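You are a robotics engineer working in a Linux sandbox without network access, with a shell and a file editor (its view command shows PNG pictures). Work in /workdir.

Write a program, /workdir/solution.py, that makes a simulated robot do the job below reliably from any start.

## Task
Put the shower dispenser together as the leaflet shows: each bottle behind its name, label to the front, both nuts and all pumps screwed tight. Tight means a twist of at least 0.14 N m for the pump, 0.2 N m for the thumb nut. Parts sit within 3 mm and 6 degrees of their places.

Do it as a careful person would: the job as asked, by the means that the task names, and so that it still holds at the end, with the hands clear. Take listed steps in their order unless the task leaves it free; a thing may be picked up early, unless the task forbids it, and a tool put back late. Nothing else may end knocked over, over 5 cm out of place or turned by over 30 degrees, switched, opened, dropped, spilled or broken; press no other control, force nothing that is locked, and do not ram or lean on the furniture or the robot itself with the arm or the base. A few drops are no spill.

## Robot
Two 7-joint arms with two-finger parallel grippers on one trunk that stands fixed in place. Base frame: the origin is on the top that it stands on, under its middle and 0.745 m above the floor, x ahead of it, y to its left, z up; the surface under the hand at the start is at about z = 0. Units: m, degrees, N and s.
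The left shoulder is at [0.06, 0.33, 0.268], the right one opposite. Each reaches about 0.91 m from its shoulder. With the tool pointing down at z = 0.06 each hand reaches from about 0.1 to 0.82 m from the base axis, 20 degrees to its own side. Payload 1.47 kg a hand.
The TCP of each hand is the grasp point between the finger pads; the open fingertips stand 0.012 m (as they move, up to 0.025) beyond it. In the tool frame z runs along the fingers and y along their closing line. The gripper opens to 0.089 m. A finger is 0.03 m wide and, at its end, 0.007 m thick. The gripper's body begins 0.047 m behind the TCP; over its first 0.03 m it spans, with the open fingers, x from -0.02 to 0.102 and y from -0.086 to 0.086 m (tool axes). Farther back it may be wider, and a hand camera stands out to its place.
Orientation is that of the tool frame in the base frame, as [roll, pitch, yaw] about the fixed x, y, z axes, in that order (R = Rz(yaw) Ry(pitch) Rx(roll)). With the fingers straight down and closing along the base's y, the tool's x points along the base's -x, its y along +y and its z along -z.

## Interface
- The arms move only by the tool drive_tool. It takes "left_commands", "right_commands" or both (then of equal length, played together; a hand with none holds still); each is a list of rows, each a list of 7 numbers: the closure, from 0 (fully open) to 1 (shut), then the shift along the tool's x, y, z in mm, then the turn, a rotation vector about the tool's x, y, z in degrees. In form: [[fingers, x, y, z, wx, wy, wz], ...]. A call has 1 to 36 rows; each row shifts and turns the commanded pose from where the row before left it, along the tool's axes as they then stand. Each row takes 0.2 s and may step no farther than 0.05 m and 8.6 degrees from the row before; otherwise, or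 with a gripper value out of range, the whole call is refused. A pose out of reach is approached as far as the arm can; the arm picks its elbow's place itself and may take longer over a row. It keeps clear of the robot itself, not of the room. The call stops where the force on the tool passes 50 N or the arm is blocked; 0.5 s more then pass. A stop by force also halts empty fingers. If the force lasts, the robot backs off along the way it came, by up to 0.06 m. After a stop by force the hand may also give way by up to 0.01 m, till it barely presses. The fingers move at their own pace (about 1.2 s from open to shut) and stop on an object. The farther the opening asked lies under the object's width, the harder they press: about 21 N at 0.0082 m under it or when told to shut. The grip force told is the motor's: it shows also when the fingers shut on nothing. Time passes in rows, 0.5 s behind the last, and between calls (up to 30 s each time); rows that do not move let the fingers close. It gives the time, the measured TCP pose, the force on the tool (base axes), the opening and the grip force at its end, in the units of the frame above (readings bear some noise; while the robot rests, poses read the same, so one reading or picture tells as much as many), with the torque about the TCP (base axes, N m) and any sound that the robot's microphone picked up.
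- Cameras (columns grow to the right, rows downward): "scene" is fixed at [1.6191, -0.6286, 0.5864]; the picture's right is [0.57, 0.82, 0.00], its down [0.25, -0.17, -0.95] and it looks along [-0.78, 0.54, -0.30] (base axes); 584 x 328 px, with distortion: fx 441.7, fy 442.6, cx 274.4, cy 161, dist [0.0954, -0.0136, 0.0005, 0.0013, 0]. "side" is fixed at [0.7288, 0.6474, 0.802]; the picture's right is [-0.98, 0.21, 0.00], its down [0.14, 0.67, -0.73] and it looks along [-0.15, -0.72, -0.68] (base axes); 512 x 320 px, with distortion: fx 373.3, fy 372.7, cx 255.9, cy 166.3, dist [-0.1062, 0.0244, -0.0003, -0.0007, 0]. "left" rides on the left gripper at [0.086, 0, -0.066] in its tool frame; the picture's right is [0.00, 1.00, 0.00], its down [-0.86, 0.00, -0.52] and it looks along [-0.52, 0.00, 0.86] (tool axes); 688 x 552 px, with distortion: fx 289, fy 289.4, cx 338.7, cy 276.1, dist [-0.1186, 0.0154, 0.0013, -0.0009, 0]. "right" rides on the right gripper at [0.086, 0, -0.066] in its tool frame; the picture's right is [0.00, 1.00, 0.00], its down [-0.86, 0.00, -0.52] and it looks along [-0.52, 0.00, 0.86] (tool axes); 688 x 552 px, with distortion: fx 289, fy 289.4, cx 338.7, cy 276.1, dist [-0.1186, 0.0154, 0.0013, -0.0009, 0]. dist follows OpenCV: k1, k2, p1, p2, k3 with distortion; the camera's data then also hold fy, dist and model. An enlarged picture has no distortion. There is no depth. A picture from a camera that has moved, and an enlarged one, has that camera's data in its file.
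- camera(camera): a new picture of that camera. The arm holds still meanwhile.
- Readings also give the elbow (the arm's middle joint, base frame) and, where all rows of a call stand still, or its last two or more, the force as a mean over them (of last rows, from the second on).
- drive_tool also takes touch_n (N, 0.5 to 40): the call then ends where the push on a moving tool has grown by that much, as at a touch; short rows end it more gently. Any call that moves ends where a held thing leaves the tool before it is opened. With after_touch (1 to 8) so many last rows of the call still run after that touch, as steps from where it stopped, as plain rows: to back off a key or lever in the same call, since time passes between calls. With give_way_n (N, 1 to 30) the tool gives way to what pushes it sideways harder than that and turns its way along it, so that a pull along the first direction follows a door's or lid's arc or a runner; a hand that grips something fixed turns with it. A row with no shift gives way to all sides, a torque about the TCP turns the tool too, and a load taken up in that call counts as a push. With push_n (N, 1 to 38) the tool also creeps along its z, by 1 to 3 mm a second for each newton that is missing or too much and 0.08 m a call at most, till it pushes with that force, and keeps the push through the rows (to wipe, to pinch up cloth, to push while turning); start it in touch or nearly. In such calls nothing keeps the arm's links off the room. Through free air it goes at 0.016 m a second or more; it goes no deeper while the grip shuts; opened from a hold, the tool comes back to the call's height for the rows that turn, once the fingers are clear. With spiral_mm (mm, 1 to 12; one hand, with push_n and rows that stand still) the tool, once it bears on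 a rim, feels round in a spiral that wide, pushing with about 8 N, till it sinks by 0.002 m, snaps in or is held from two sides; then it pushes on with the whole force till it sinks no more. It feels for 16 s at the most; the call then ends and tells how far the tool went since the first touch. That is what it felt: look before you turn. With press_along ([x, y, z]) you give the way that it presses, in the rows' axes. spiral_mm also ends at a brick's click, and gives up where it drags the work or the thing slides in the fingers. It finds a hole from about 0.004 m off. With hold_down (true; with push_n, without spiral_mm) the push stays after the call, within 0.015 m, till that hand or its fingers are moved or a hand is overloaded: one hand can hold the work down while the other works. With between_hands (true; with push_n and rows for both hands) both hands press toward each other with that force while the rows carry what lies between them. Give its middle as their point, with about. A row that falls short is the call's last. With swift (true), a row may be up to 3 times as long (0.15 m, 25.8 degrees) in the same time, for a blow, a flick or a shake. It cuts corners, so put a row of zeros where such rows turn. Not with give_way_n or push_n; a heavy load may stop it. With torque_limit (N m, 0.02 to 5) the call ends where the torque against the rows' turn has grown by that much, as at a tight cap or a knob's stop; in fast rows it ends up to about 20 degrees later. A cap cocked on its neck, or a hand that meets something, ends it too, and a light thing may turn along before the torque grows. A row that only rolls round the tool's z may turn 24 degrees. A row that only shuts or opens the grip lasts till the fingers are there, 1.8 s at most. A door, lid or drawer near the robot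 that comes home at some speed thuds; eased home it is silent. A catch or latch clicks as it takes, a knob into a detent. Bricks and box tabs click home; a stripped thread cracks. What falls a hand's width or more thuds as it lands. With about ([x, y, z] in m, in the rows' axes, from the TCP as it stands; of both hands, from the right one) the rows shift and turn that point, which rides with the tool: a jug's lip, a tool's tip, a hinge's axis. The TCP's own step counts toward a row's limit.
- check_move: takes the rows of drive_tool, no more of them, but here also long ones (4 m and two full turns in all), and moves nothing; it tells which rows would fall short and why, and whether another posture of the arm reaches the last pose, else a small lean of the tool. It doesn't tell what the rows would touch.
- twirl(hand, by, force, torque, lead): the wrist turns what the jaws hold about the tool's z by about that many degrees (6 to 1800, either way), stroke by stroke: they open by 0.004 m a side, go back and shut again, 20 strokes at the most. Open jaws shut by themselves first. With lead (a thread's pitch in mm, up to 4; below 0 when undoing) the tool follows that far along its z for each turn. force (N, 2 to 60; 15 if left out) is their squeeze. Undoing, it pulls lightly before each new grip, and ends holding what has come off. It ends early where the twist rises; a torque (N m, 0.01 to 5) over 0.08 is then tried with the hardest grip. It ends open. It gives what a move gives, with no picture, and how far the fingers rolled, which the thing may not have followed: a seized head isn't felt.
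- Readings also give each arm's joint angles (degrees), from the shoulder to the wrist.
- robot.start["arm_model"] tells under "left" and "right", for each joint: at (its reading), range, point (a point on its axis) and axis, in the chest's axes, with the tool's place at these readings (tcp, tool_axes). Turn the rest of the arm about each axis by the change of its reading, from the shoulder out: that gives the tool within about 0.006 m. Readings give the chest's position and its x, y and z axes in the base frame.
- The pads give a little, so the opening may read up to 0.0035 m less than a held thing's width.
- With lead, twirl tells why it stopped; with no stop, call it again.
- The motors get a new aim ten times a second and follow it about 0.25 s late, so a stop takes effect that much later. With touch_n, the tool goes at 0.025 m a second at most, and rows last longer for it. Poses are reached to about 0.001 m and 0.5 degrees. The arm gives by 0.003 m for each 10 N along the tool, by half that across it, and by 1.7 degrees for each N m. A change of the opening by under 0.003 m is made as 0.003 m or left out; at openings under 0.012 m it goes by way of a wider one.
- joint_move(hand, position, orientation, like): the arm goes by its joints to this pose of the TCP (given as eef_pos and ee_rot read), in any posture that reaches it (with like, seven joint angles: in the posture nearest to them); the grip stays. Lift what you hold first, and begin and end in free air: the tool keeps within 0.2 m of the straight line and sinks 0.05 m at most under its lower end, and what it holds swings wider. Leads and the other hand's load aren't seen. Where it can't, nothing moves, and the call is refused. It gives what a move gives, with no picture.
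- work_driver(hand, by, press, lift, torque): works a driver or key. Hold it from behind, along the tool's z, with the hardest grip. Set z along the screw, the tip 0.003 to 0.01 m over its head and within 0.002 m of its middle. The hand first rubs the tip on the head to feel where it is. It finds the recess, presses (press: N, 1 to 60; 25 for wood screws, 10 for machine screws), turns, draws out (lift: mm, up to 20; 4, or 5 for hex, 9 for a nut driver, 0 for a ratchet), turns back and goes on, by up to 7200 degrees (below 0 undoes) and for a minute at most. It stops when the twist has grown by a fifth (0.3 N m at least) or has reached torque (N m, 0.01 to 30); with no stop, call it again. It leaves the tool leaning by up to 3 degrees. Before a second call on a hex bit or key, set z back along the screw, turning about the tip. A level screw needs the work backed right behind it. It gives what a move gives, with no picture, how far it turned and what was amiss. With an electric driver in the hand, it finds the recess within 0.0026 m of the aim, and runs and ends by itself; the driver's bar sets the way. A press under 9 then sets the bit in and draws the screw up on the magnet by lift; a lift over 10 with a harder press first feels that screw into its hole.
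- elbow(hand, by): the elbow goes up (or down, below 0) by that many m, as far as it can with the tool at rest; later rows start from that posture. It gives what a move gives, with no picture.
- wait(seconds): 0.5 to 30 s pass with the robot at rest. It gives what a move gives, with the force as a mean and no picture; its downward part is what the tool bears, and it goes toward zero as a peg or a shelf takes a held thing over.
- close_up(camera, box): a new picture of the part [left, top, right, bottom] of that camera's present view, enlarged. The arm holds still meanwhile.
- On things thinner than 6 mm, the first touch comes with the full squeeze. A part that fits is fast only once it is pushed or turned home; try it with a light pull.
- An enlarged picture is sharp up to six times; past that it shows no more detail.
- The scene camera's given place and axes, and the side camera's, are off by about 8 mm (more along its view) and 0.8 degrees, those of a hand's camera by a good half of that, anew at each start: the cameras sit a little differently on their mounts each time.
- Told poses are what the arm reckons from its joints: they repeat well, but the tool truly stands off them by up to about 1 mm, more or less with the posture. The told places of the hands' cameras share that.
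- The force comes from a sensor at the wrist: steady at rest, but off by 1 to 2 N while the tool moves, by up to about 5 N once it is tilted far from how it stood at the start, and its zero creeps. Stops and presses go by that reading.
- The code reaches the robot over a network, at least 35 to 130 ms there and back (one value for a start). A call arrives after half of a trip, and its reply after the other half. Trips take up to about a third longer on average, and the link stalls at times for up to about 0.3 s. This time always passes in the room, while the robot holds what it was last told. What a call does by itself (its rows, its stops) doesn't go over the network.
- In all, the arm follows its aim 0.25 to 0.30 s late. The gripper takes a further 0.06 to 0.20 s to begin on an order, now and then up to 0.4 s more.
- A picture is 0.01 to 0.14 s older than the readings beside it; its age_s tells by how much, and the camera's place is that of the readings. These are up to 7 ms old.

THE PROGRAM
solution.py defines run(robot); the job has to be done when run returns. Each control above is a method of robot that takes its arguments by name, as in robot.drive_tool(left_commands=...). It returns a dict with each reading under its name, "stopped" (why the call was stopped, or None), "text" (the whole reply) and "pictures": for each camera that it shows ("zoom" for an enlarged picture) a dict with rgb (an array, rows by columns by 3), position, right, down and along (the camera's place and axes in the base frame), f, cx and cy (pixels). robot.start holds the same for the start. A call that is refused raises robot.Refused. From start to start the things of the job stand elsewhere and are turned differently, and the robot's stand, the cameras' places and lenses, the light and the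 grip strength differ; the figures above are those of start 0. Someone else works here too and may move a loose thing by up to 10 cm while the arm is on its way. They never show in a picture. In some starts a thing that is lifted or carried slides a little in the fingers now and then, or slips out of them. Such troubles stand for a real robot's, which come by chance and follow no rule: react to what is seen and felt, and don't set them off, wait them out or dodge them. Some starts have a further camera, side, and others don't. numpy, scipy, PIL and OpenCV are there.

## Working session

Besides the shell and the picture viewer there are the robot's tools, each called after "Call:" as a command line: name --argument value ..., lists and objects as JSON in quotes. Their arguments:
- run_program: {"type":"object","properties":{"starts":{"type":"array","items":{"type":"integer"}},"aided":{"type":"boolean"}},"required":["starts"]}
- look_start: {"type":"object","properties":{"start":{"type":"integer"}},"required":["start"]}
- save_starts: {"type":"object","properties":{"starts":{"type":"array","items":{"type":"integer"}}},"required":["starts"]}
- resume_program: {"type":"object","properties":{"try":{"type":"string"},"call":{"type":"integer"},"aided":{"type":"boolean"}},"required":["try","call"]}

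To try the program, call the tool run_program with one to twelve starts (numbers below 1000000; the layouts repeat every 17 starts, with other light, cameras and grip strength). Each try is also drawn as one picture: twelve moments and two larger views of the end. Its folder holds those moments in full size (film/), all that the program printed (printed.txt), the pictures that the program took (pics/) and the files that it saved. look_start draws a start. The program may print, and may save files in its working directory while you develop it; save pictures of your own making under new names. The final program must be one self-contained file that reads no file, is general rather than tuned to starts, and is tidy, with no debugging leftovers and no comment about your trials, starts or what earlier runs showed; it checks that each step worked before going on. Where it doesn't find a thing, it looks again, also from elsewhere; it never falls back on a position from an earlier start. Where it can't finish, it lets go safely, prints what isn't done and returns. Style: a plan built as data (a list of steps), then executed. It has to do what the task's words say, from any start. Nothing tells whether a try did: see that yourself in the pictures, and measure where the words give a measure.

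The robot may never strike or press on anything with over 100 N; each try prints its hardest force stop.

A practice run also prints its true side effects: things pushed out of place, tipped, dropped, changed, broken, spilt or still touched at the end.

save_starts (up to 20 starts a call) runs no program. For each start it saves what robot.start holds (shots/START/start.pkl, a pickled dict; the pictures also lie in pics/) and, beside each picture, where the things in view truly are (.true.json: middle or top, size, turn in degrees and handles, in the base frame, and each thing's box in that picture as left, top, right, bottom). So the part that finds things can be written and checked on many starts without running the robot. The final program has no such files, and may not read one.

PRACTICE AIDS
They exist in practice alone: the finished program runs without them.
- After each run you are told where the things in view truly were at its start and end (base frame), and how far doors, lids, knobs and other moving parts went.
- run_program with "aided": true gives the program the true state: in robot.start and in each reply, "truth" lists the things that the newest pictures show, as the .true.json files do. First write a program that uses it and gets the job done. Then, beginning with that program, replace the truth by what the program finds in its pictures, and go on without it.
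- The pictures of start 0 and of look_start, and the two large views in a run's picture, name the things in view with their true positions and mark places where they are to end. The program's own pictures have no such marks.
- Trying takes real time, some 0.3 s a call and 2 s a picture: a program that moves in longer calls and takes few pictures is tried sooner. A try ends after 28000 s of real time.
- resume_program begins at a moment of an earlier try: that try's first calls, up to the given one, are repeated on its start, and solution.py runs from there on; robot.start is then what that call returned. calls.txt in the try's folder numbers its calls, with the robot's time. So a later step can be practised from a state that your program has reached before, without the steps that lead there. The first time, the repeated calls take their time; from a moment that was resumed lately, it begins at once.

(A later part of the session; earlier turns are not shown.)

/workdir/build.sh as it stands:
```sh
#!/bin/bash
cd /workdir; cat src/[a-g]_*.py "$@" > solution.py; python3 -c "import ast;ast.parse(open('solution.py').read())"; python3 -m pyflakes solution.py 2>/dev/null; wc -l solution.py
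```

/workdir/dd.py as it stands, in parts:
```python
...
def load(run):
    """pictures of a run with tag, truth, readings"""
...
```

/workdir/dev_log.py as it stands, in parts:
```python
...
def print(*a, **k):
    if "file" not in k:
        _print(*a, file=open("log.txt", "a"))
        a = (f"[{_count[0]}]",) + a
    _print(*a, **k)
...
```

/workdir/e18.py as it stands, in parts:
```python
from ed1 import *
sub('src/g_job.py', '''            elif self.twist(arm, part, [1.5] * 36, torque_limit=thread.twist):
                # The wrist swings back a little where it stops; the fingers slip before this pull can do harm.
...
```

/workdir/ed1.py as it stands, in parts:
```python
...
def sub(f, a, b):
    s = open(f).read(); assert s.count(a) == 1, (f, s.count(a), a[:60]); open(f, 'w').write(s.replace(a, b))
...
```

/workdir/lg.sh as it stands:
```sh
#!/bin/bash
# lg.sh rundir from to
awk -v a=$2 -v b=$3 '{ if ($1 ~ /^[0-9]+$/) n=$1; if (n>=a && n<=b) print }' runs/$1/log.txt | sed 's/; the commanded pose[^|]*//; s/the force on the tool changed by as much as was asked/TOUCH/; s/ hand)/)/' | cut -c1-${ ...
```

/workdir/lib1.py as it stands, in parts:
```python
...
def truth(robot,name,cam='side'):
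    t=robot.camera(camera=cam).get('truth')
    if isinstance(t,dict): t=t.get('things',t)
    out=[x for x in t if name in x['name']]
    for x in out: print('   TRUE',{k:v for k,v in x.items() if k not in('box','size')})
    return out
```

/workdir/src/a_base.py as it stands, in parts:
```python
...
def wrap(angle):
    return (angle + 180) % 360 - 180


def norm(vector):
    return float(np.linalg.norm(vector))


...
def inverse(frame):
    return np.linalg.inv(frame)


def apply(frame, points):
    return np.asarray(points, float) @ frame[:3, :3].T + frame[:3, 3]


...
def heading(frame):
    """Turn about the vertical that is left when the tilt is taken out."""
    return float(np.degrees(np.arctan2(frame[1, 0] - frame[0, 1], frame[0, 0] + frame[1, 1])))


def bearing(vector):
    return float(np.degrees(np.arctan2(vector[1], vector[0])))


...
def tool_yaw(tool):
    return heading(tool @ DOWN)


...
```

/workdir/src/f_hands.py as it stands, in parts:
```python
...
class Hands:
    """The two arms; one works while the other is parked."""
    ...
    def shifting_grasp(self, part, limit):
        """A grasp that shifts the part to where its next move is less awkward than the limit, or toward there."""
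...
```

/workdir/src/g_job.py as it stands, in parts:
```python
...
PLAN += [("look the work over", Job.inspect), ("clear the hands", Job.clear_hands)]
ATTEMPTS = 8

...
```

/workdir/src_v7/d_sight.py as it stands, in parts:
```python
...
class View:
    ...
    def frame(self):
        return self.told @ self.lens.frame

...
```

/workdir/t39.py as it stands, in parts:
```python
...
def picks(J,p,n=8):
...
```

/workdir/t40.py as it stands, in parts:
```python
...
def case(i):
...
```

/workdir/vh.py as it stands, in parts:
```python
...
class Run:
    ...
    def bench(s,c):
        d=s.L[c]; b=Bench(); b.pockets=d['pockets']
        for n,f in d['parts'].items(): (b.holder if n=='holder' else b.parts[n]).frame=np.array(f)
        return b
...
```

```bash
cd /workdir && ./lg.sh 042_start60 84 145 230 | grep -v "look_from<look_around"
```

```text
84 184 r drive 1  [0.4634, 0.0903, 0.1519] [179.7, -0.1, -0.1] F [-0.6, 0.4, 0.0] M [-0.07, -0.07, 0.0] op 0.0365 0.1 j [32, 17, -9, 52] 
85 186 r drive 4  [0.4635, 0.0905, 0.212] [179.7, 0.2, -0.1] F [-0.3, 0.4, -0.2] M [-0.07, -0.04, 0.0] op 0.0365 0.0 j [32, 18, -8, 51] 
86 camera right check<fit_part
  # follow_holder holder None {'holder': 0.91} [0.0, -0.1, -0.0, -0.0, -0.0, 0.0]
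  # recheck hand soap bottle 0.76 {'hand soap bottle': 0.76} [1.1, -0.6, 0.6, 0.0, -0.0, -0.2]
  # STEP lay the locking bar over the necks
87 188 r drive 5 {'swift': 1.0} [0.4641, 0.0903, 0.3196] [179.7, 0.2, 0.0] F [-0.2, 0.3, -0.2] M [-0.06, -0.02, -0.01] op 0.0365 0.1 j [33, 18, -7, 50] 
88 190 r joint 0  [0.2995, -0.4202, 0.3998] [179.9, 0.0, -20.7] F [-0.2, 0.3, 0.0] M [-0.06, -0.02, -0.01] op 0.0365 0.1 j [-20, 0, 0, 0] 
89 192 l drive 2 {'swift': 1.0} [0.2799, 0.3001, 0.4197] [179.9, 0.2, -7.7] F [-0.2, 0.0, 0.0] M [0.0, -0.02, 0.01] op 0.0621 0.2 j [7, 0, 0, 0] 
90 194 l joint 0  [0.6051, 0.0194, 0.3187] [179.9, 0.1, -90.2] F [-0.2, 0.0, -0.3] M [-0.02, -0.02, 0.01] op 0.0621 0.0 j [28, 2, -1, -60] 
91 197 l drive 8  [0.6047, 0.019, 0.1157] [-180.0, 0.1, -90.0] F [-0.3, -0.1, 0.0] M [0.0, -0.04, 0.01] op 0.0621 0.1 j [29, 1, -1, -60] 
92 camera left take<fit_part
  # recheck locking bar 0.99 {'locking bar': 0.99} [-1.4, -1.2, -1.2, 0.0, 0.0, -0.1]
93 198 l drive 2  [0.6059, 0.0201, 0.1095] [-179.9, 0.0, -90.5] F [-0.1, 0.1, 0.0] M [-0.02, 0.0, 0.01] op 0.0621 0.0 j [29, 1, -1, -60] 
94 202 l drive 16 {'touch_n': 5.0} [0.6071, 0.02, 0.0389] [-179.9, 0.1, -90.5] F [-0.1, 0.3, 0.0] M [-0.05, -0.01, 0.01] op 0.0621 0.0 j [28, 2, -2, -60] 
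95 204 l drive 1  [0.6069, 0.02, 0.0391] [-179.9, 0.1, -90.5] F [-0.5, 0.1, -0.2] M [-0.1, -0.09, 0.02] op 0.0435 27.5 j [28, 2, -2, -60] 
96 206 l drive 4  [0.6069, 0.0206, 0.0693] [180.0, 0.1, -90.5] F [-0.3, 0.1, -1.6] M [-0.02, -0.05, 0.0] op 0.0435 27.9 j [28, 2, -2, -60] 
97 209 l drive 12  [0.4632, 0.0189, 0.1903] [180.0, 0.0, -90.5] F [-0.1, 0.1, -1.7] M [-0.02, -0.01, 0.0] op 0.0435 27.4 j [32, 6, -1, -52] 
98 camera left look_at_load<seat
  # in_fingers locking bar None {'locking bar': 0.81} [0.4, -1.1, -0.1, 0.1, 0.3, -0.8]
  # follow_holder holder None {'holder': 0.0} [0.0, 0.0, -0.0, 0.0, 0.0, -0.0]
99 210 l drive 2  [0.4641, 0.0179, 0.1762] [180.0, 0.0, -89.5] F [-0.2, 0.3, -1.4] M [-0.06, -0.02, 0.01] op 0.0435 27.7 j [32, 6, -1, -51] 
100 213 l drive 13 {'touch_n': 3.0} [0.4649, 0.0185, 0.1612] [180.0, 0.0, -89.3] F [0.4, 0.3, -1.5] M [-0.04, -0.03, 0.08] op 0.0435 27.4 j [32, 6, -2, -51] stopped in row 8 (left): TOUCH
101 216 l drive 3 {'push_n': 4.0, 'spiral_mm': 2.0, 'press_along': [-0.0, -0.0, 1.0]} [0.4648, 0.0176, 0.1527] [179.8, 1.6, -89.3] F [-0.6, 0.0, 0.6] M [-0.02, -0.02, -0.03] op 0.0435 27.2 j [32, 6, -3, -49] the left tool went sin
102 218 l drive 1  [0.4649, 0.0176, 0.1526] [179.8, 1.6, -89.2] F [-0.3, 0.3, -0.2] M [-0.05, -0.04, 0.01] op 0.0563 0.1 j [32, 6, -3, -49] 
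103 219 l drive 4  [0.4653, 0.016, 0.2127] [179.8, 1.6, -89.3] F [-0.2, 0.2, -0.3] M [-0.02, -0.03, 0.01] op 0.0563 0.1 j [32, 7, -2, -50] 
104 camera left check<fit_part
  # follow_holder holder None {'holder': 0.61} [2.5, 0.4, -0.0, 0.0, 0.0, -0.1]
  # recheck locking bar 0.51 {'locking bar': 0.51} [-1.0, 0.4, 3.7, -0.0, 0.0, -0.1]
105 222 l drive 9 {'swift': 1.0} [0.3951, 0.0099, 0.3202] [-179.9, 0.1, -178.6] F [-0.2, 0.3, 0.0] M [-0.05, -0.01, 0.0] op 0.089 0.0 j [31, 12, 1, -135] 
107 225 l drive 9 {'swift': 1.0} [0.4742, -0.05, 0.3199] [-180.0, -0.1, -87.5] F [-0.3, 0.3, -0.2] M [-0.07, -0.02, 0.01] op 0.089 0.0 j [35, 9, -3, -43] 
109 227 l drive 9 {'swift': 1.0} [0.5341, 0.0284, 0.3201] [-180.0, -0.2, 12.7] F [-0.2, 0.4, -0.1] M [-0.08, -0.03, 0.01] op 0.089 0.1 j [36, -4, 1, 44] 
111 230 l drive 9 {'swift': 1.0} [0.4553, 0.0892, 0.32] [-179.8, 0.0, 103.6] F [-0.4, 0.3, 0.1] M [-0.05, -0.06, 0.01] op 0.089 0.0 j [39, -7, 0, 135] 
  # find locking bar True {'locking bar': 0.11} ('at', [-1.6, -1.7, 125.6, 9.3, 6.1, -179.3])
lay the locking bar over the necks: the locking bar does not sit as it should
  # STEP lay the locking bar over the necks
113 242 l drive 15 {'swift': 1.0} [0.4538, 0.0124, 0.2273] [-174.1, 4.2, -89.6] F [-0.2, 0.2, 0.1] M [-0.03, -0.02, 0.01] op 0.0621 0.0 j [38, 4, -8, -44] 
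114 camera left take<fit_part
  # recheck locking bar 0.97 {'locking bar': 0.97} [0.1, -1.3, -0.6, -0.1, -0.2, -0.1]
115 243 l drive 2  [0.4555, 0.0139, 0.222] [-174.0, 4.1, -89.5] F [-0.6, 0.0, 0.1] M [0.0, -0.09, 0.01] op 0.0621 0.0 j [37, 4, -9, -44] 
116 247 l drive 16 {'touch_n': 5.0} [0.4628, 0.019, 0.1514] [-174.5, 4.0, -90.0] F [-0.6, 0.2, 0.1] M [-0.02, -0.09, 0.0] op 0.0621 0.1 j [36, 4, -10, -44] 
117 249 l drive 1  [0.4635, 0.0185, 0.1534] [-174.3, 3.8, -89.6] F [-0.3, 1.0, 4.0] M [-0.05, 0.07, 0.18] op 0.0442 27.1 j [36, 4, -9, -44] 
118 251 l drive 4  [0.4622, 0.0186, 0.182] [-174.2, 3.8, -89.9] F [-0.4, 0.2, -1.6] M [-0.04, -0.05, 0.0] op 0.0442 27.2 j [36, 4, -9, -45] 
119 252 l drive 2  [0.466, 0.0202, 0.1898] [-180.0, -0.1, -90.3] F [-0.6, 0.2, -1.6] M [-0.03, -0.07, 0.01] op 0.0442 27.2 j [33, 4, -1, -52] 
120 camera left look_at_load<seat
  # in_fingers locking bar None {'locking bar': 0.81} [0.6, -0.3, 0.8, -0.5, 0.5, 0.1]
  # follow_holder holder None {'holder': 0.0} [0.0, 0.0, -0.0, -0.0, 0.0, 0.0]
121 253 l drive 2  [0.466, 0.0202, 0.1759] [179.5, -0.2, -90.3] F [-0.5, -0.1, -1.5] M [0.0, -0.08, 0.0] op 0.0442 27.5 j [33, 4, 0, -53] 
122 256 l drive 13 {'touch_n': 3.0} [0.4665, 0.0199, 0.151] [179.6, -0.3, -90.2] F [-0.1, -0.3, -0.2] M [0.01, -0.08, 0.01] op 0.0442 27.4 j [33, 4, -1, -52] stopped in row 11 (left): TOUCH
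123 258 l drive 1  [0.4665, 0.0199, 0.1511] [179.2, -0.5, -90.2] F [-0.5, -0.1, 0.1] M [0.01, -0.07, 0.02] op 0.0563 0.0 j [33, 4, 0, -53] 
124 259 l drive 4  [0.4672, 0.0203, 0.2113] [179.2, -0.5, -90.3] F [-0.4, 0.1, 0.1] M [-0.02, -0.06, 0.0] op 0.0563 0.0 j [32, 5, 0, -53] 
125 camera left check<fit_part
  # follow_holder holder None {'holder': 0.88} [0.1, -0.1, -0.1, 0.0, -0.0, -0.1]
  # recheck locking bar 0.95 {'locking bar': 0.95} [0.5, 0.8, -1.7, 0.0, -0.0, -0.1]
  # STEP set thumb nut 1 on its thread
126 262 l drive 5 {'swift': 1.0} [0.4663, 0.0206, 0.3202] [179.3, -0.6, -89.8] F [-0.2, 0.2, 0.1] M [-0.04, -0.02, 0.01] op 0.0416 0.1 j [32, 5, 0, -53] 
127 263 l joint 0  [0.5215, 0.2091, 0.3199] [180.0, -0.2, -93.3] F [-0.4, 0.1, 0.1] M [-0.02, -0.05, 0.01] op 0.0416 0.2 j [19, -4, 0, -79] 
128 265 l drive 8  [0.5209, 0.2088, 0.1106] [-179.9, 0.2, -93.2] F [-0.3, 0.0, 0.1] M [0.0, -0.04, 0.01] op 0.0416 0.0 j [18, -3, 1, -79] 
129 camera left take<fit_part
  # recheck thumb nut 1 0.87 {'thumb nut 1': 0.87} [-0.3, 1.5, -0.1, 0.0, -0.0, 0.8]
130 267 l drive 2  [0.5211, 0.2112, 0.1063] [-180.0, 0.2, -92.5] F [-0.4, -0.1, 0.2] M [0.01, -0.06, 0.0] op 0.0416 0.0 j [18, -4, 1, -78] 
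131 271 l drive 16 {'touch_n': 5.0} [0.5211, 0.2109, 0.0359] [-180.0, 0.2, -92.5] F [-0.5, 0.0, 0.3] M [-0.01, -0.07, 0.01] op 0.0416 0.1 j [14, 0, -1, -78] 
132 272 l drive 1  [0.5212, 0.2109, 0.0363] [-179.9, 0.2, -92.5] F [0.1, 0.0, 0.8] M [-0.01, -0.08, 0.02] op 0.0253 28.5 j [14, 0, -1, -78] 
133 274 l drive 4 {'touch_n': 5.0} [0.5165, 0.2022, 0.0379] [-180.0, 0.2, -92.6] F [-0.4, 0.0, -0.2] M [-0.01, -0.05, 0.01] op 0.0253 28.3 j [15, 1, -1, -76] 
134 275 l drive 4  [0.5163, 0.2022, 0.0681] [-180.0, 0.2, -92.6] F [-0.4, -0.1, -0.3] M [0.01, -0.06, 0.01] op 0.0253 27.9 j [15, 1, -1, -76] 
135 280 l drive 20  [0.4656, -0.1019, 0.1949] [-179.9, 0.0, -46.9] F [-0.3, 0.0, -0.4] M [0.0, -0.03, 0.0] op 0.0253 28.0 j [38, 11, -5, 3] 
136 camera left look_at_load<seat
  # in_fingers thumb nut 1 None {'thumb nut 1': 0.07} [-0.6, 1.4, -1.5, -0.8, -0.1, 0.0]
  # follow_holder holder None {'holder': 0.92} [0.3, -0.2, -0.0, 0.0, -0.0, -0.0]
137 282 l drive 2  [0.4672, -0.1032, 0.1796] [180.0, 1.1, -46.9] F [-0.4, 0.0, -0.1] M [-0.01, -0.05, 0.0] op 0.0253 28.6 j [38, 11, -6, 3] 
138 284 l drive 7 {'touch_n': 3.0} [0.4667, -0.1022, 0.1653] [180.0, 1.1, -46.9] F [-0.4, 0.3, 0.5] M [-0.07, -0.03, 0.0] op 0.0253 27.9 j [38, 11, -6, 3] stopped in row 7 (left): TOUCH
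139 285 l drive 1  [0.4667, -0.1022, 0.1652] [180.0, 1.1, -46.9] F [-0.3, 0.2, 0.1] M [-0.04, -0.04, 0.0] op 0.0371 0.1 j [38, 11, -6, 3] 
140 287 l drive 4  [0.4679, -0.103, 0.2254] [180.0, 1.1, -46.9] F [-0.5, 0.0, 0.4] M [-0.01, -0.07, 0.0] op 0.0371 0.1 j [38, 11, -5, 3] 
141 camera left check<fit_part
  # follow_holder holder None {'holder': 0.91} [-0.1, -0.1, -0.0, 0.0, -0.0, -0.0]
  # recheck thumb nut 1 0.93 {'thumb nut 1': 0.93} [-0.1, -0.3, -0.6, -0.0, 0.0, -0.0]
  # STEP screw thumb nut 1 tight
142 289 l drive 5 {'swift': 1.0} [0.4675, -0.1029, 0.3197] [180.0, 1.1, -47.0] F [-0.3, -0.1, 0.0] M [0.0, -0.05, 0.0] op 0.0371 0.0 j [39, 12, -5, 3] 
143 291 l joint 0  [0.2793, 0.2998, 0.4199] [-179.9, 0.0, -7.9] F [-0.4, -0.2, 0.5] M [0.02, -0.05, 0.01] op 0.0371 0.0 j [8, 0, 0, 0] 
144 292 r drive 2 {'swift': 1.0} [0.3003, -0.4199, 0.4001] [179.8, 0.1, -20.7] F [-0.2, 0.2, 0.2] M [-0.05, -0.03, 0.0] op 0.0365 0.2 j [-20, 0, 0, 1] 
145 296 r joint 0  [0.4658, -0.1021, 0.3197] [179.9, -0.2, 164.3] F [-0.1, 0.1, 0.0] M [-0.03, -0.02, 0.0] op 0.0365 0.1 j [24, 5, 0, -135] 
```

View /workdir/runs/042_start61/pics/121_right.png

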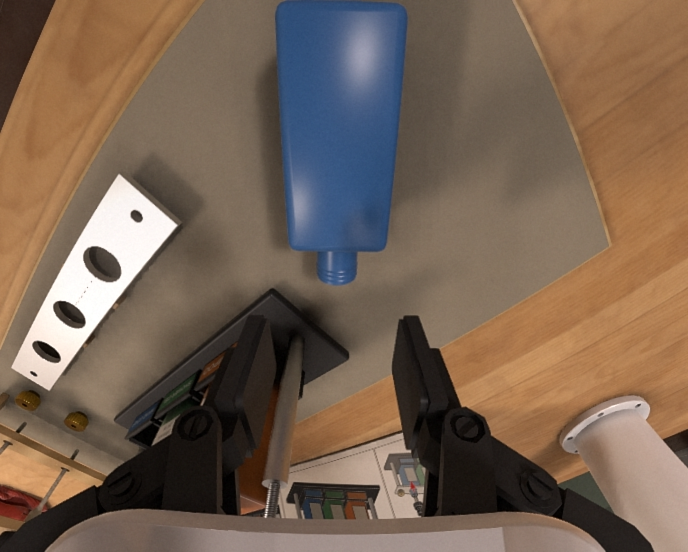

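```bash
cd /workdir && ./lg.sh 042_start61 78 141 200 | grep -E "find|recheck|in_fingers|STEP|stand"; echo; ./lg.sh 042_start61 176 290 200 | grep -E "find|recheck|in_fingers|STEP|stand|held thing"; echo; grep -n -i -E "leant|touched|brush" runs/042_start*/log.txt | head
```

```text
  # STEP stand the hand soap bottle behind its name
  # find hand soap bottle True {'hand soap bottle': 0.91} ('at', [130.7, -277.2, 25.2, -103.1, 38.7, 103.0])
  # find hand soap bottle True {'hand soap bottle': 0.96} [0.2, -0.2, 0.3, -0.0, -0.1, -0.4]
  # recheck hand soap bottle 0.97 {'hand soap bottle': 0.97} [0.4, 1.0, -0.8, 0.1, 0.3, 0.1]
  # in_fingers hand soap bottle None {'hand soap bottle': 0.03} [-1.1, -0.1, -0.8, 0.1, -0.0, -0.1]
  # find hand soap bottle True {'hand soap bottle': 0.9} ('at', [166.6, -219.4, 25.1, 117.7, 20.0, -117.3])
  # recheck hand soap bottle 0.02 {'hand soap bottle': 0.02} [0.0, 0.0, 0.0, 0.0, -0.0, 0.0]
stand the hand soap bottle behind its name: the hand soap bottle is not where it was seen
  # STEP stand the hand soap bottle behind its name
  # find hand soap bottle True {'hand soap bottle': 0.97} ('at', [103.6, -174.7, 24.8, -58.2, -84.1, 83.4])
  # find hand soap bottle True {'hand soap bottle': 0.92} [0.0, 0.0, -0.3, 0.2, -0.1, 90.5]

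  # STEP stand the hand soap bottle behind its name
  # find hand soap bottle True {'hand soap bottle': 0.89} ('at', [19.9, -258.3, 24.8, 90.2, 53.6, -90.0])
  # find hand soap bottle True {'hand soap bottle': 0.94} [0.5, -0.0, -0.1, 0.1, -0.1, -0.2]
  # recheck hand soap bottle 0.93 {'hand soap bottle': 0.93} [-0.5, 1.3, -0.1, -0.0, -0.5, 0.1]
  # in_fingers hand soap bottle None {'hand soap bottle': 0.15} [0.0, -0.1, -0.7, 0.1, -0.1, 0.2]
  # find hand soap bottle True {'hand soap bottle': 0.77} ('at', [-7.9, -317.8, -0.8, -0.0, 0.0, -89.1])
  # recheck hand soap bottle 0.95 {'hand soap bottle': 0.95} [0.6, -0.0, -0.1, 0.0, 0.0, 0.3]
NOTE heard: thud | stopped in row 14 (right): the held thing left the tool
230 440 r drive 26  [0.4612, -0.1545, 0.3026] [179.8, 0.2, -44.1] F [0.4, -0.1, 0.1] M [0.02, 0.07, 0.0] op 0.0 18.4 j [-14, 35, 6, 63] heard: thud | stopped in row 14 (right): the held thing left the
stand the hand soap bottle behind its name: the right hand did not arrive (stopped in row 14 (right): the held thing left the tool
  # STEP stand the hand soap bottle behind its name
  # find hand soap bottle True {'hand soap bottle': 0.38} ('at', [-5.8, -186.2, -0.6, -0.0, 0.0, -58.6])
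  # find hand soap bottle True {'hand soap bottle': 0.68} [-0.1, -0.3, -0.3, -0.0, 0.0, 0.2]
  # recheck hand soap bottle 0.94 {'hand soap bottle': 0.94} [0.5, 0.1, 0.0, 0.0, 0.0, 0.2]
255 487 r drive 22  [0.4587, -0.2166, 0.269] [-179.8, 0.1, -58.3] F [0.2, 0.0, 0.3] M [0.02, 0.03, 0.0] op 0.0 18.5 j [-3, 17, 4, 71] stopped in row 5 (right): the held thing left the tool
stand the hand soap bottle behind its name: the right hand did not arrive (stopped in row 5 (right): the held thing left the tool
  # STEP stand the hand soap bottle behind its name
  # find hand soap bottle True {'hand soap bottle': 0.9} ('at', [-6.2, -188.4, -0.7, -0.0, 0.0, -55.1])
  # recheck hand soap bottle 0.88 {'hand soap bottle': 0.88} [0.7, -0.2, 0.1, 0.0, -0.0, -0.1]
  # in_fingers hand soap bottle None {'hand soap bottle': 0.6} [0.5, -0.3, 0.1, 0.1, 0.6, -1.2]
  # recheck hand soap bottle 0.87 {'hand soap bottle': 0.87} [1.1, 0.5, 0.7, -0.0, -0.0, 1.0]
  # STEP lay the locking bar over the necks
  # recheck locking bar 0.98 {'locking bar': 0.98} [1.1, -1.9, -0.6, 0.0, 0.0, -0.1]
  # in_fingers locking bar None {'locking bar': 0.83} [-0.0, -0.8, 0.3, -0.1, -0.0, 0.6]
```

```bash
cd /workdir && python3 - <<'EOF'
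import json,glob,numpy as np
T={}
for l in open('runs/042_start61/truth.jsonl'):
    d=json.loads(l); T[d['call']]=d
for f in sorted(glob.glob('runs/042_start61/pics/*right.json')):
    j=json.load(open(f)); n=int(f.split('/')[-1][:3])
    if 60<n<175 and j['position'][2]<0.25: print(n,np.round(j['position'],3),np.round(j['along'],2))
for c in T:
    if 60<c<175 and T[c]['tag'].startswith(('take','look_at_load')): print(c,T[c]['tag'],T[c]['state']['right_eef_pos'],T[c]['state']['right_ee_rot'])
EOF
```

```text
121 [ 0.57  -0.284  0.189] [-0.39  0.34 -0.85]
127 [ 0.599 -0.262  0.165] [-0.5  -0.16 -0.85]
148 [ 0.51  -0.291  0.212] [-0.01 -0.01 -1.  ]
173 [ 0.535 -0.217  0.19 ] [-0.48 -0.18 -0.86]
63 look_at_load<seat [0.4643, -0.0305, 0.2013] [-179.6, 0.1, 0.0]
72 take<fit_part [0.6143, -0.3245, 0.2126] [-179.7, 0.2, 137.7]
97 take<grasp_for_goal [0.5045, -0.2263, 0.124] [179.9, 0.5, -41.3]
103 look_at_load<set_aside [0.5161, -0.289, 0.0995] [-179.9, 0.3, 18.2]
121 take<grasp_for_goal [0.4704, -0.304, 0.1108] [-180.0, -30.2, 18.5]
143 take<grasp_for_goal [0.454, -0.2464, 0.124] [179.8, 0.0, 20.0]
149 look_at_load<set_aside [0.455, -0.3172, 0.0988] [-179.9, 0.0, 49.7]
166 take<grasp_for_goal [0.4144, -0.3671, 0.096] [179.6, -45.4, 51.0]
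```

View /workdir/runs/042_start61/pics/148_right.png

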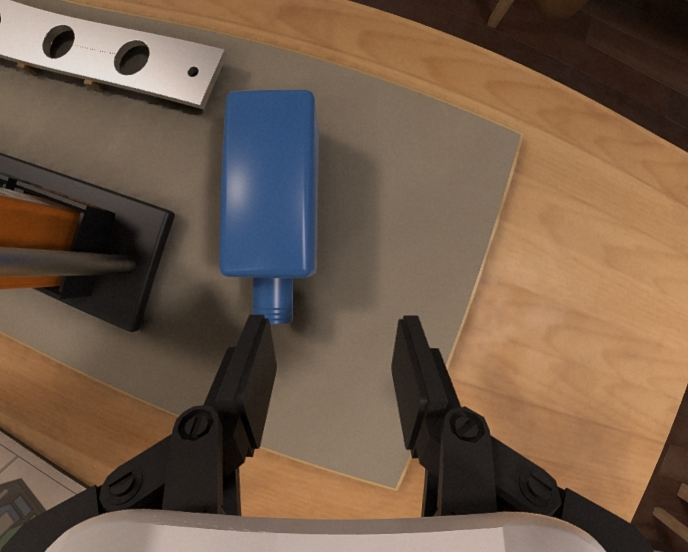

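```bash
cd /workdir && cat > t53.py <<'EOF'
import re,sys,numpy as np
for run in sys.argv[1:]:
    print('==',run)
    for l in open(f'runs/{run}/log.txt'):
        m=re.match(r'(\d+) (\d+) ([lr]) (\w+) (\d+) (\{.*?\})? ?(\[.*?\]) (\[.*?\]) F (\[.*?\]) M (\[.*?\]) op ([\d.]+) ([\d.-]+) j (\[.*?\])(.*)',l)
        if not m: continue
        p,F,j=eval(m[7]),eval(m[9]),eval(m[13])
        if (m[3]=='l' and j[0]<-12) or (m[3]=='r' and j[0]>50) or (np.linalg.norm(F)>3 and float(m[12])<5) or (p[0]<0.36 and abs(p[1])<0.25): print(l.strip()[:200])
EOF
python3 t53.py 042_start60; grep -h -o -E "(right|left) [a-z ]*(leant|touch|brush)[^|]*" runs/*/log.txt | sed -E 's/[0-9.]+/N/g' | sort | uniq -c | sort -rn | head -5; grep -h NOTE runs/036*/log.txt | head -3
```

```text
== 042_start60
23 50 l joint 0  [0.4697, 0.3417, 0.3201] [-180.0, -0.2, 136.8] F [0.2, -0.2, -0.1] M [0.03, 0.03, -0.01] op 0.089 0.1 j [-17, 13, 3, 132]
260 562 l drive 19 {'swift': 1.0} [0.4669, 0.1426, 0.1581] [-179.9, -0.5, 110.7] F [-1.8, 1.4, 4.0] M [-0.07, -0.08, 0.0] op 0.0371 0.4 j [14, 11, -1, 136]
     29 left tool went since the first touch: [-N, N, -N] 
     26 right forearm leant on something, up to N N 
     19 left upper arm leant on something, up to N N
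     15 left upper arm leant on something, up to N N 
     13 left tool went since the first touch: [-N, -N, -N] 
NOTE the left upper arm leant on something, up to 6 N
NOTE left hand out of reach, approached as far as the arm can: row 1 | the left upper arm leant on something, up to 4 N
NOTE the left upper arm leant on something, up to 19 N
```

```bash
cd /workdir && python3 - <<'EOF'
from ed1 import *
sub('src/g_job.py','ATTEMPTS = 8','ATTEMPTS = 12')
EOF
./build.sh && cat t40.py && sed -n 1,80p t11.py; (OMP_NUM_THREADS=1 timeout 1500 python3 t40.py 11 60 pump > v/mc_pump.txt 2>&1 &) ; (OMP_NUM_THREADS=1 timeout 1500 python3 t40.py 12 60 bottle > v/mc_bottle.txt 2>&1 &) ; sleep 500; tail -20 v/mc_pump.txt v/mc_bottle.txt
```

```text
1942 solution.py
"""MC: fallen parts.  args: seed count kind"""
from t39 import *
rng=np.random.default_rng(int(sys.argv[1])); res=[]; kind=sys.argv[3]
runs=['027_start33','027_start35','027_start40','033_start4','032_start7','027_start15','025_start22','025_start28','025_start29','025_start31']
RR={r:Run(r) for r in runs}; names=list(BOTTLES)+['locking bar']+list(NUTS)+list(PUMPS)
def case(i):
    R=RR[runs[i%len(runs)]]; J=job_at(R,R.tagged('take')[0]); B=J.bench; H=B.holder.frame
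    name=rng.choice([n for n in names if B.parts[n].kind==kind]); p=B.parts[name]
    for n in names[:names.index(name)]:
        q=B.parts[n]; q.frame=raised(B.goal(q),-THREADS[q.kind].depth if q.kind in THREADS else 0); B.fitted.add(q)
    boxes=B.obstacles(p); way=(B.goal(p)-p.frame)[:2,3]
    for _ in range(500):
        xy=p.home[:2,3]+way*rng.uniform(0,.7)**2/.7+rng.normal(size=2)*{'bottle':.05,'nut':.035,'pump':.06}[kind]
        tip={'bottle':90,'pump':96,'nut':rng.choice([180,180,90,90,42,0])}[kind]; spin={'bottle':0,'nut':0,'pump':rng.choice([65,-65])}[kind]
        f=pose(np.r_[xy,BOARD_TOP])@resting(kind,pose(turn=Rotation.from_euler('ZYZ',[rng.uniform(0,360),tip,spin],degrees=True).as_rotvec(degrees=True)))
        pts=apply(f,outline(kind)); pts[:,2]=np.maximum(pts[:,2],BOARD_TOP+.002)
        if clearance(pts,boxes)>.001 and apply(inverse(H),np.r_[xy,0])[0]<.24: break
    p.frame=f; return R,J,p,tip
if __name__=='__main__':
  for i in range(int(sys.argv[2])):
    R,J,p,tip=case(i); f=p.frame; H=J.bench.holder.frame; t0=time.process_time(); k=chain(J,p,False); res.append(k)
    if k<0:
        print(i,R.name,round(heading(H)),p.name,tip,(inverse(H)@f)[:2,3]*1000,'axis',round(wrap(bearing(f[:3,2])-heading(H))),'stuck at',(inverse(H)@p.frame)[:2,3]*1000,round(tilt(p.frame)),'under' if J.bench.under_rack(p) else '',round(time.process_time()-t0),'s',flush=True)
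        if len(sys.argv)>4: picks(J,p,1)
  res=np.array(res); print('steps',np.bincount(res[res>=0]),'none',(res<0).mean())
"""planner offline: staged fall states from logs"""
from vh import *
import pickle
class Rob:
    start=pickle.load(open('/workdir/shots/0/start.pkl','rb')); Refused=Exception
def job_at(R,c):
    J=Job.__new__(Job); J.link=Link(Rob); B=J.bench=R.bench(c); J.hands=Hands(J.link,B)
    B0=R.bench(R.tagged('take')[0]); f=B.holder.frame
    for n,p in B.parts.items(): p.home=B0.parts[n].frame
    B.fixtures=[Box(f,(-1,-1,-.1),(1,1,-BOARD_TOP)),Box(f,(-.1,-.36,-.1),(.19,.36,0)),Box(f,(-.5,-.27,0),(-.125,.4,.2)),Box(f,(-.5,-.27,0),(-.19,.4,.28))]
    first,_,last=(B.parts[n].home[:3,3] for n in PUMPS); middle,line=(first+last)/2-UP*RACK_TOP,last-first
    B.rack.frame=upright(middle,bearing(line)+90); B.fixtures+=solids("bar rest",B.parts["locking bar"].home)
    return J
def say(J,p,g):
    if g is None: return 'NONE'
    k=p.frame@g.hold; a=g.arm
    dirn=lambda t: round(wrap(np.degrees(np.arctan2(t[1,2],t[0,2]))-a.azimuth(t[:3,3])))
    return f"{a.name[0]} cost {g.cost:.1f} goal tilt {tilt(g.goal):.0f} at {(inverse(J.bench.holder.frame)@g.goal)[:2,3]*1000} lean {leant(k):.0f}@{dirn(k)}->{leant(g.place):.0f}@{dirn(g.place)} spare {a.spare_reach(k):.2f} {a.spare_reach(g.place):.2f}"
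def chain(J,p,verbose=True):
    H=J.hands
    for i in range(7):
        t0=time.process_time(); g=H.best_grasp(p,J.bench.next_places(p))
        if g and not fallen(p):
            if verbose: print('    final',say(J,p,g))
            return i
        if not g or g.cost>EASY: g=H.shifting_grasp(p,g.cost-2 if g else np.inf) or g
        if verbose: print('   ',say(J,p,g),g and g.width,round(time.process_time()-t0),'s')
        if g is None: return -1
        p.frame=g.goal
    return -1
if __name__=='__main__':
  for run,name,c in [('026_start0','hand soap bottle',97),('026_start0','thumb nut 1',151),('026_start0','pump 1',283),('026_start3','shower gel bottle',93),('026_start3','thumb nut 1',158),('026_start3','pump 3',377),('026_start6','pump 2',258),('026_start8','thumb nut 2',186),('026_start8','pump 1',220),('026_start10','shampoo bottle',70),('026_start10','shower gel bottle',136),('026_start10','hand soap bottle',157),('026_start10','thumb nut 1',239)]:
    R=Run(run); c=min(k for k in R.L if k>=c); J=job_at(R,c); p=J.bench.parts[name]
    print(run,name,(inverse(J.bench.holder.frame)@p.frame)[:3,3]*1000,round(tilt(p.frame))); chain(J,p)tail: option used in invalid context -- 2
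```

```bash
cd /workdir && sleep 420; cat v/mc_pump.txt; echo; cat v/mc_bottle.txt; pgrep -f t40.py
```

```text
9 025_start31 0 pump 3 96 [108.8 215.7] axis -173 stuck at [108.8 215.7] 96  32 s
26 025_start22 0 pump 2 96 [-63.7 173.4] axis 57 stuck at [-63.7 173.4] 96  3 s
42 027_start40 -45 pump 1 96 [-43.5 159. ] axis 57 stuck at [-43.5 159. ] 96  5 s
45 027_start15 45 pump 1 96 [-65.4 341.8] axis -114 stuck at [-65.4 341.8] 96  3 s

41 027_start35 0 shower gel bottle 90 [ -89.8 -118.6] axis -90 stuck at [ -89.8 -118.6] 90  1 s
steps [ 0 22 32  5] none 0.016666666666666666
5350
5353
```

```bash
cd /workdir && cat t39.py; sleep 200; cat v/mc_pump.txt
```

```text
from t11 import *
def picks(J,p,n=8):
    B=J.bench; out=[]
    for (awk,hold,w),arm in product(holds_of(p,True),J.hands.arms):
        pick=p.frame@off_the_floor(p,hold,w); pts=hand_above_tips(w+HANDLES[p.kind].play)
        if leant(pick)>66 or not(arm.reaches(pick) and arm.reaches(raised(pick,.15))): continue
        boxes=J.hands.obstacles(arm,p,True); worst=(.02,)
        for b,u in SHIFT_PATH:
            P=apply(raised(backed(pick,b),u),pts)
            for bx in boxes:
                if clearance(P,[bx])<min(worst[0],.02):
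                    d=bx.distance(P); worst=(d.min(),(b,u),(pts[d.argmin()]*1000).round().tolist(),(apply(inverse(B.holder.frame),(bx.low+bx.high)/2)*1000).round().tolist())
        out.append((round(float(worst[0])*1000,1),arm.name[0],round(w*1000),round(awk,1),'yaw',round(wrap(tool_yaw(pick)-heading(B.holder.frame))),tool_lean(pick).round().tolist()[:2],*worst[1:],'fore',round(1000*clearance(arm.forearm_points(pick),boxes))))
    for o in sorted(out,key=lambda o:-o[0])[:n]: print('  ',o)
if __name__=='__main__':
    R=Run('034_start8'); cs=[c for c in R.L if 135<c<=148 and 'zoom' in R.L[c]['cams']]; J=job_at(R,cs[-1]); p=J.bench.parts[NUTS[1]]
    J.bench.find(p,[R.view(c) for c in cs],[p.frame],True,.95)
    print((inverse(J.bench.holder.frame)@p.frame)[:3]*100,tilt(p.frame)); picks(J,p,8); chain(J,p)
    from mont import mont
    mont([draw(R.view(c),[p],J.bench.scene,2,300) for c in cs],'v/u.png',4)
9 025_start31 0 pump 3 96 [108.8 215.7] axis -173 stuck at [108.8 215.7] 96  32 s
26 025_start22 0 pump 2 96 [-63.7 173.4] axis 57 stuck at [-63.7 173.4] 96  3 s
42 027_start40 -45 pump 1 96 [-43.5 159. ] axis 57 stuck at [-43.5 159. ] 96  5 s
45 027_start15 45 pump 1 96 [-65.4 341.8] axis -114 stuck at [-65.4 341.8] 96  3 s
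53 033_start4 0 pump 2 96 [ 80.8 215.2] axis 6 stuck at [ 80.8 215.2] 96  3 s
steps [ 0  2 50  3] none 0.08333333333333333
```

```bash
cd /workdir && cat > t54.py <<'EOF'
import sys
want=[int(x) for x in sys.argv[4].split(',')]
from t40 import *
for i in range(max(want)+1):
    R,J,p,tip=case(i)
    if i in want:
        H=J.bench.holder.frame
        print(i,R.name,round(heading(H)),H[:2,3],p.name,'collar',(inverse(H)@p.frame)[:2,3]*1000,'tube end',apply(inverse(H)@p.frame,(0,0,-.1))[:2]*1000,'top',apply(inverse(H)@p.frame,(0,0,.04))[:2]*1000)
        picks(J,p,4)
EOF
OMP_NUM_THREADS=1 python3 t54.py 11 60 pump 9,26,42,45,53 & OMP_NUM_THREADS=1 python3 t54.py 12 60 bottle 41 > v/n1.txt; wait; cat v/n1.txt
```

```text
9 025_start31 0 [ 0.5 -0. ] pump 3 collar [108.8 215.7] tube end [207.6 227.1] top [ 69.3 211.2]
   (11.4, 'l', 6, 4.0, 'yaw', 7, [-16.0, -10.0], (0, 0), [-23.0, -29.0, -47.0], [156.0, 270.0, 56.0], 'fore', 20)
   (8.1, 'l', 6, 3.8, 'yaw', 7, [16.0, -0.0], (0, 0), [-19.0, -41.0, -47.0], [156.0, 270.0, 56.0], 'fore', 20)
   (8.0, 'l', 6, 2.5, 'yaw', 7, [-0.0, -5.0], (0, 0), [-25.0, -29.0, -61.0], [156.0, 270.0, 56.0], 'fore', 20)
   (6.6, 'l', 6, 3.2, 'yaw', 7, [-8.0, -5.0], (0, 0), [-25.0, -29.0, -61.0], [156.0, 270.0, 56.0], 'fore', 20)
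26 025_start22 0 [0.5 0.1] pump 2 collar [-63.7 173.4] tube end [-117.6   89.8] top [-42.2 206.9]
   (1.3, 'l', 6, 2.8, 'yaw', -123, [-8.0, 25.0], (0, 0), [11.0, -63.0, -44.0], [0.0, 122.0, 58.0], 'fore', 20)
   (1.1, 'l', 32, 0.0, 'yaw', -123, [-0.0, 6.0], (0, 0), [-56.0, 18.0, -81.0], [40.0, 271.0, 71.0], 'fore', 14)
   (-0.1, 'l', 6, 3.1, 'yaw', -123, [-8.0, 30.0], (0.025, 0.03), [11.0, -58.0, -41.0], [0.0, 0.0, 120.0], 'fore', 20)
   (-0.4, 'l', 6, 3.6, 'yaw', -123, [-16.0, 30.0], (0, 0), [11.0, -63.0, -44.0], [0.0, 122.0, 58.0], 'fore', 20)
42 027_start40 -45 [0.4 0. ] pump 1 collar [-43.5 159. ] tube end [-98.   75.8] top [-21.7 192.2]
   (-1.0, 'l', 6, 2.8, 'yaw', -123, [8.0, 25.0], (0, 0), [11.0, -63.0, -44.0], [0.0, 122.0, 58.0], 'fore', 20)
   (-1.7, 'l', 6, 2.3, 'yaw', -123, [0.0, 30.0], (0, 0), [11.0, -58.0, -41.0], [0.0, 122.0, 58.0], 'fore', 20)
   (-2.1, 'l', 32, 1.7, 'yaw', -122, [-20.0, 21.0], (0, 0), [74.0, -14.0, -90.0], [0.0, 122.0, 131.0], 'fore', 20)
   (-2.5, 'l', 6, 2.7, 'yaw', 57, [-8.0, -10.0], (0, 0), [10.0, 50.0, -75.0], [0.0, 0.0, 120.0], 'fore', 16)
45 027_start15 45 [ 0.5 -0. ] pump 1 collar [-65.4 341.8] tube end [-25.  432.7] top [-81.6 305.4]
   (20.0, 'r', 6, 4.5, 'yaw', 66, [-16.0, -30.0], 'fore', -46)
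   (20.0, 'r', 6, 3.7, 'yaw', 66, [-8.0, -25.0], 'fore', -39)
   (20.0, 'r', 6, 4.4, 'yaw', 66, [-16.0, -25.0], 'fore', -47)
   (20.0, 'r', 6, 2.9, 'yaw', 66, [-0.0, -20.0], 'fore', -38)
53 033_start4 0 [ 0.5 -0. ] pump 2 collar [ 80.8 215.2] tube end [-18.  204.6] top [120.4 219.4]
   (-3.4, 'r', 6, 4.3, 'yaw', 6, [16.0, 20.0], (0.02, 0), [11.0, 63.0, -44.0], [0.0, 122.0, 58.0], 'fore', -14)
   (-3.4, 'l', 6, 4.3, 'yaw', 6, [16.0, 20.0], (0.02, 0), [11.0, 63.0, -44.0], [0.0, 122.0, 58.0], 'fore', -7)
   (-3.5, 'r', 6, 4.0, 'yaw', 6, [16.0, -10.0], (0, 0), [11.0, -63.0, -44.0], [40.0, 270.0, 72.0], 'fore', 9)
   (-3.5, 'l', 6, 4.0, 'yaw', 6, [16.0, -10.0], (0, 0), [11.0, -63.0, -44.0], [40.0, 270.0, 72.0], 'fore', 20)
41 027_start35 0 [0.5 0.1] shower gel bottle collar [ -89.8 -118.6] tube end [-89.8 -18.6] top [ -89.8 -158.6]
   (-0.5, 'r', 24, 1.7, 'yaw', 82, [22.0, 43.0], (0, 0), [11.0, -53.0, -31.0], [-312.0, 65.0, 100.0], 'fore', 20)
   (-0.5, 'r', 24, 1.7, 'yaw', -98, [-22.0, -43.0], (0, 0), [-11.0, 53.0, -31.0], [-312.0, 65.0, 100.0], 'fore', 20)
   (-1.1, 'r', 24, 1.7, 'yaw', 78, [24.0, 57.0], (0, 0), [-10.0, -38.0, 2.0], [-312.0, 65.0, 100.0], 'fore', 20)
   (-4.0, 'r', 24, 0.0, 'yaw', 90, [-0.0, 60.0], (0, 0), [11.0, -41.0, -20.0], [-312.0, 65.0, 100.0], 'fore', 20)
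```

```bash
cd /workdir && cat > t55.py <<'EOF'
from t40 import *
for i in range(10): R,J,p,tip=case(i)
Hs=J.hands; H=J.bench.holder.frame
inner=Hands.best_grasp
def bg(self,part,goals,holds=(),limit=np.inf):
    r=inner(self,part,goals,holds,limit)
    if len(holds)>1: print('holds',len(holds),sorted({round(wrap(tool_yaw(part.frame@h[1]))/10)*10 for h in holds}),'goals',len(goals),[((inverse(H)@g)[:2,3]*1000).round().tolist()+[round(bearing(g[:3,2]))] for g in goals[:12]],r is not None)
    return r
Hands.best_grasp=bg
print(say(J,p,Hs.shifting_grasp(p,np.inf)))
EOF
OMP_NUM_THREADS=1 python3 t55.py 11 60 pump
```

```text
holds 8 [10] goals 12 [[156.0, 174.0, -113], [162.0, -311.0, -143], [122.0, -311.0, -143], [82.0, -311.0, -143], [165.0, -318.0, -173], [152.0, -335.0, 97], [152.0, -295.0, 97], [162.0, -191.0, -143], [162.0, -231.0, -143], [42.0, -271.0, -143], [82.0, -271.0, -143], [122.0, -271.0, -143]] False
holds 8 [10] goals 0 [] False
NONE
```

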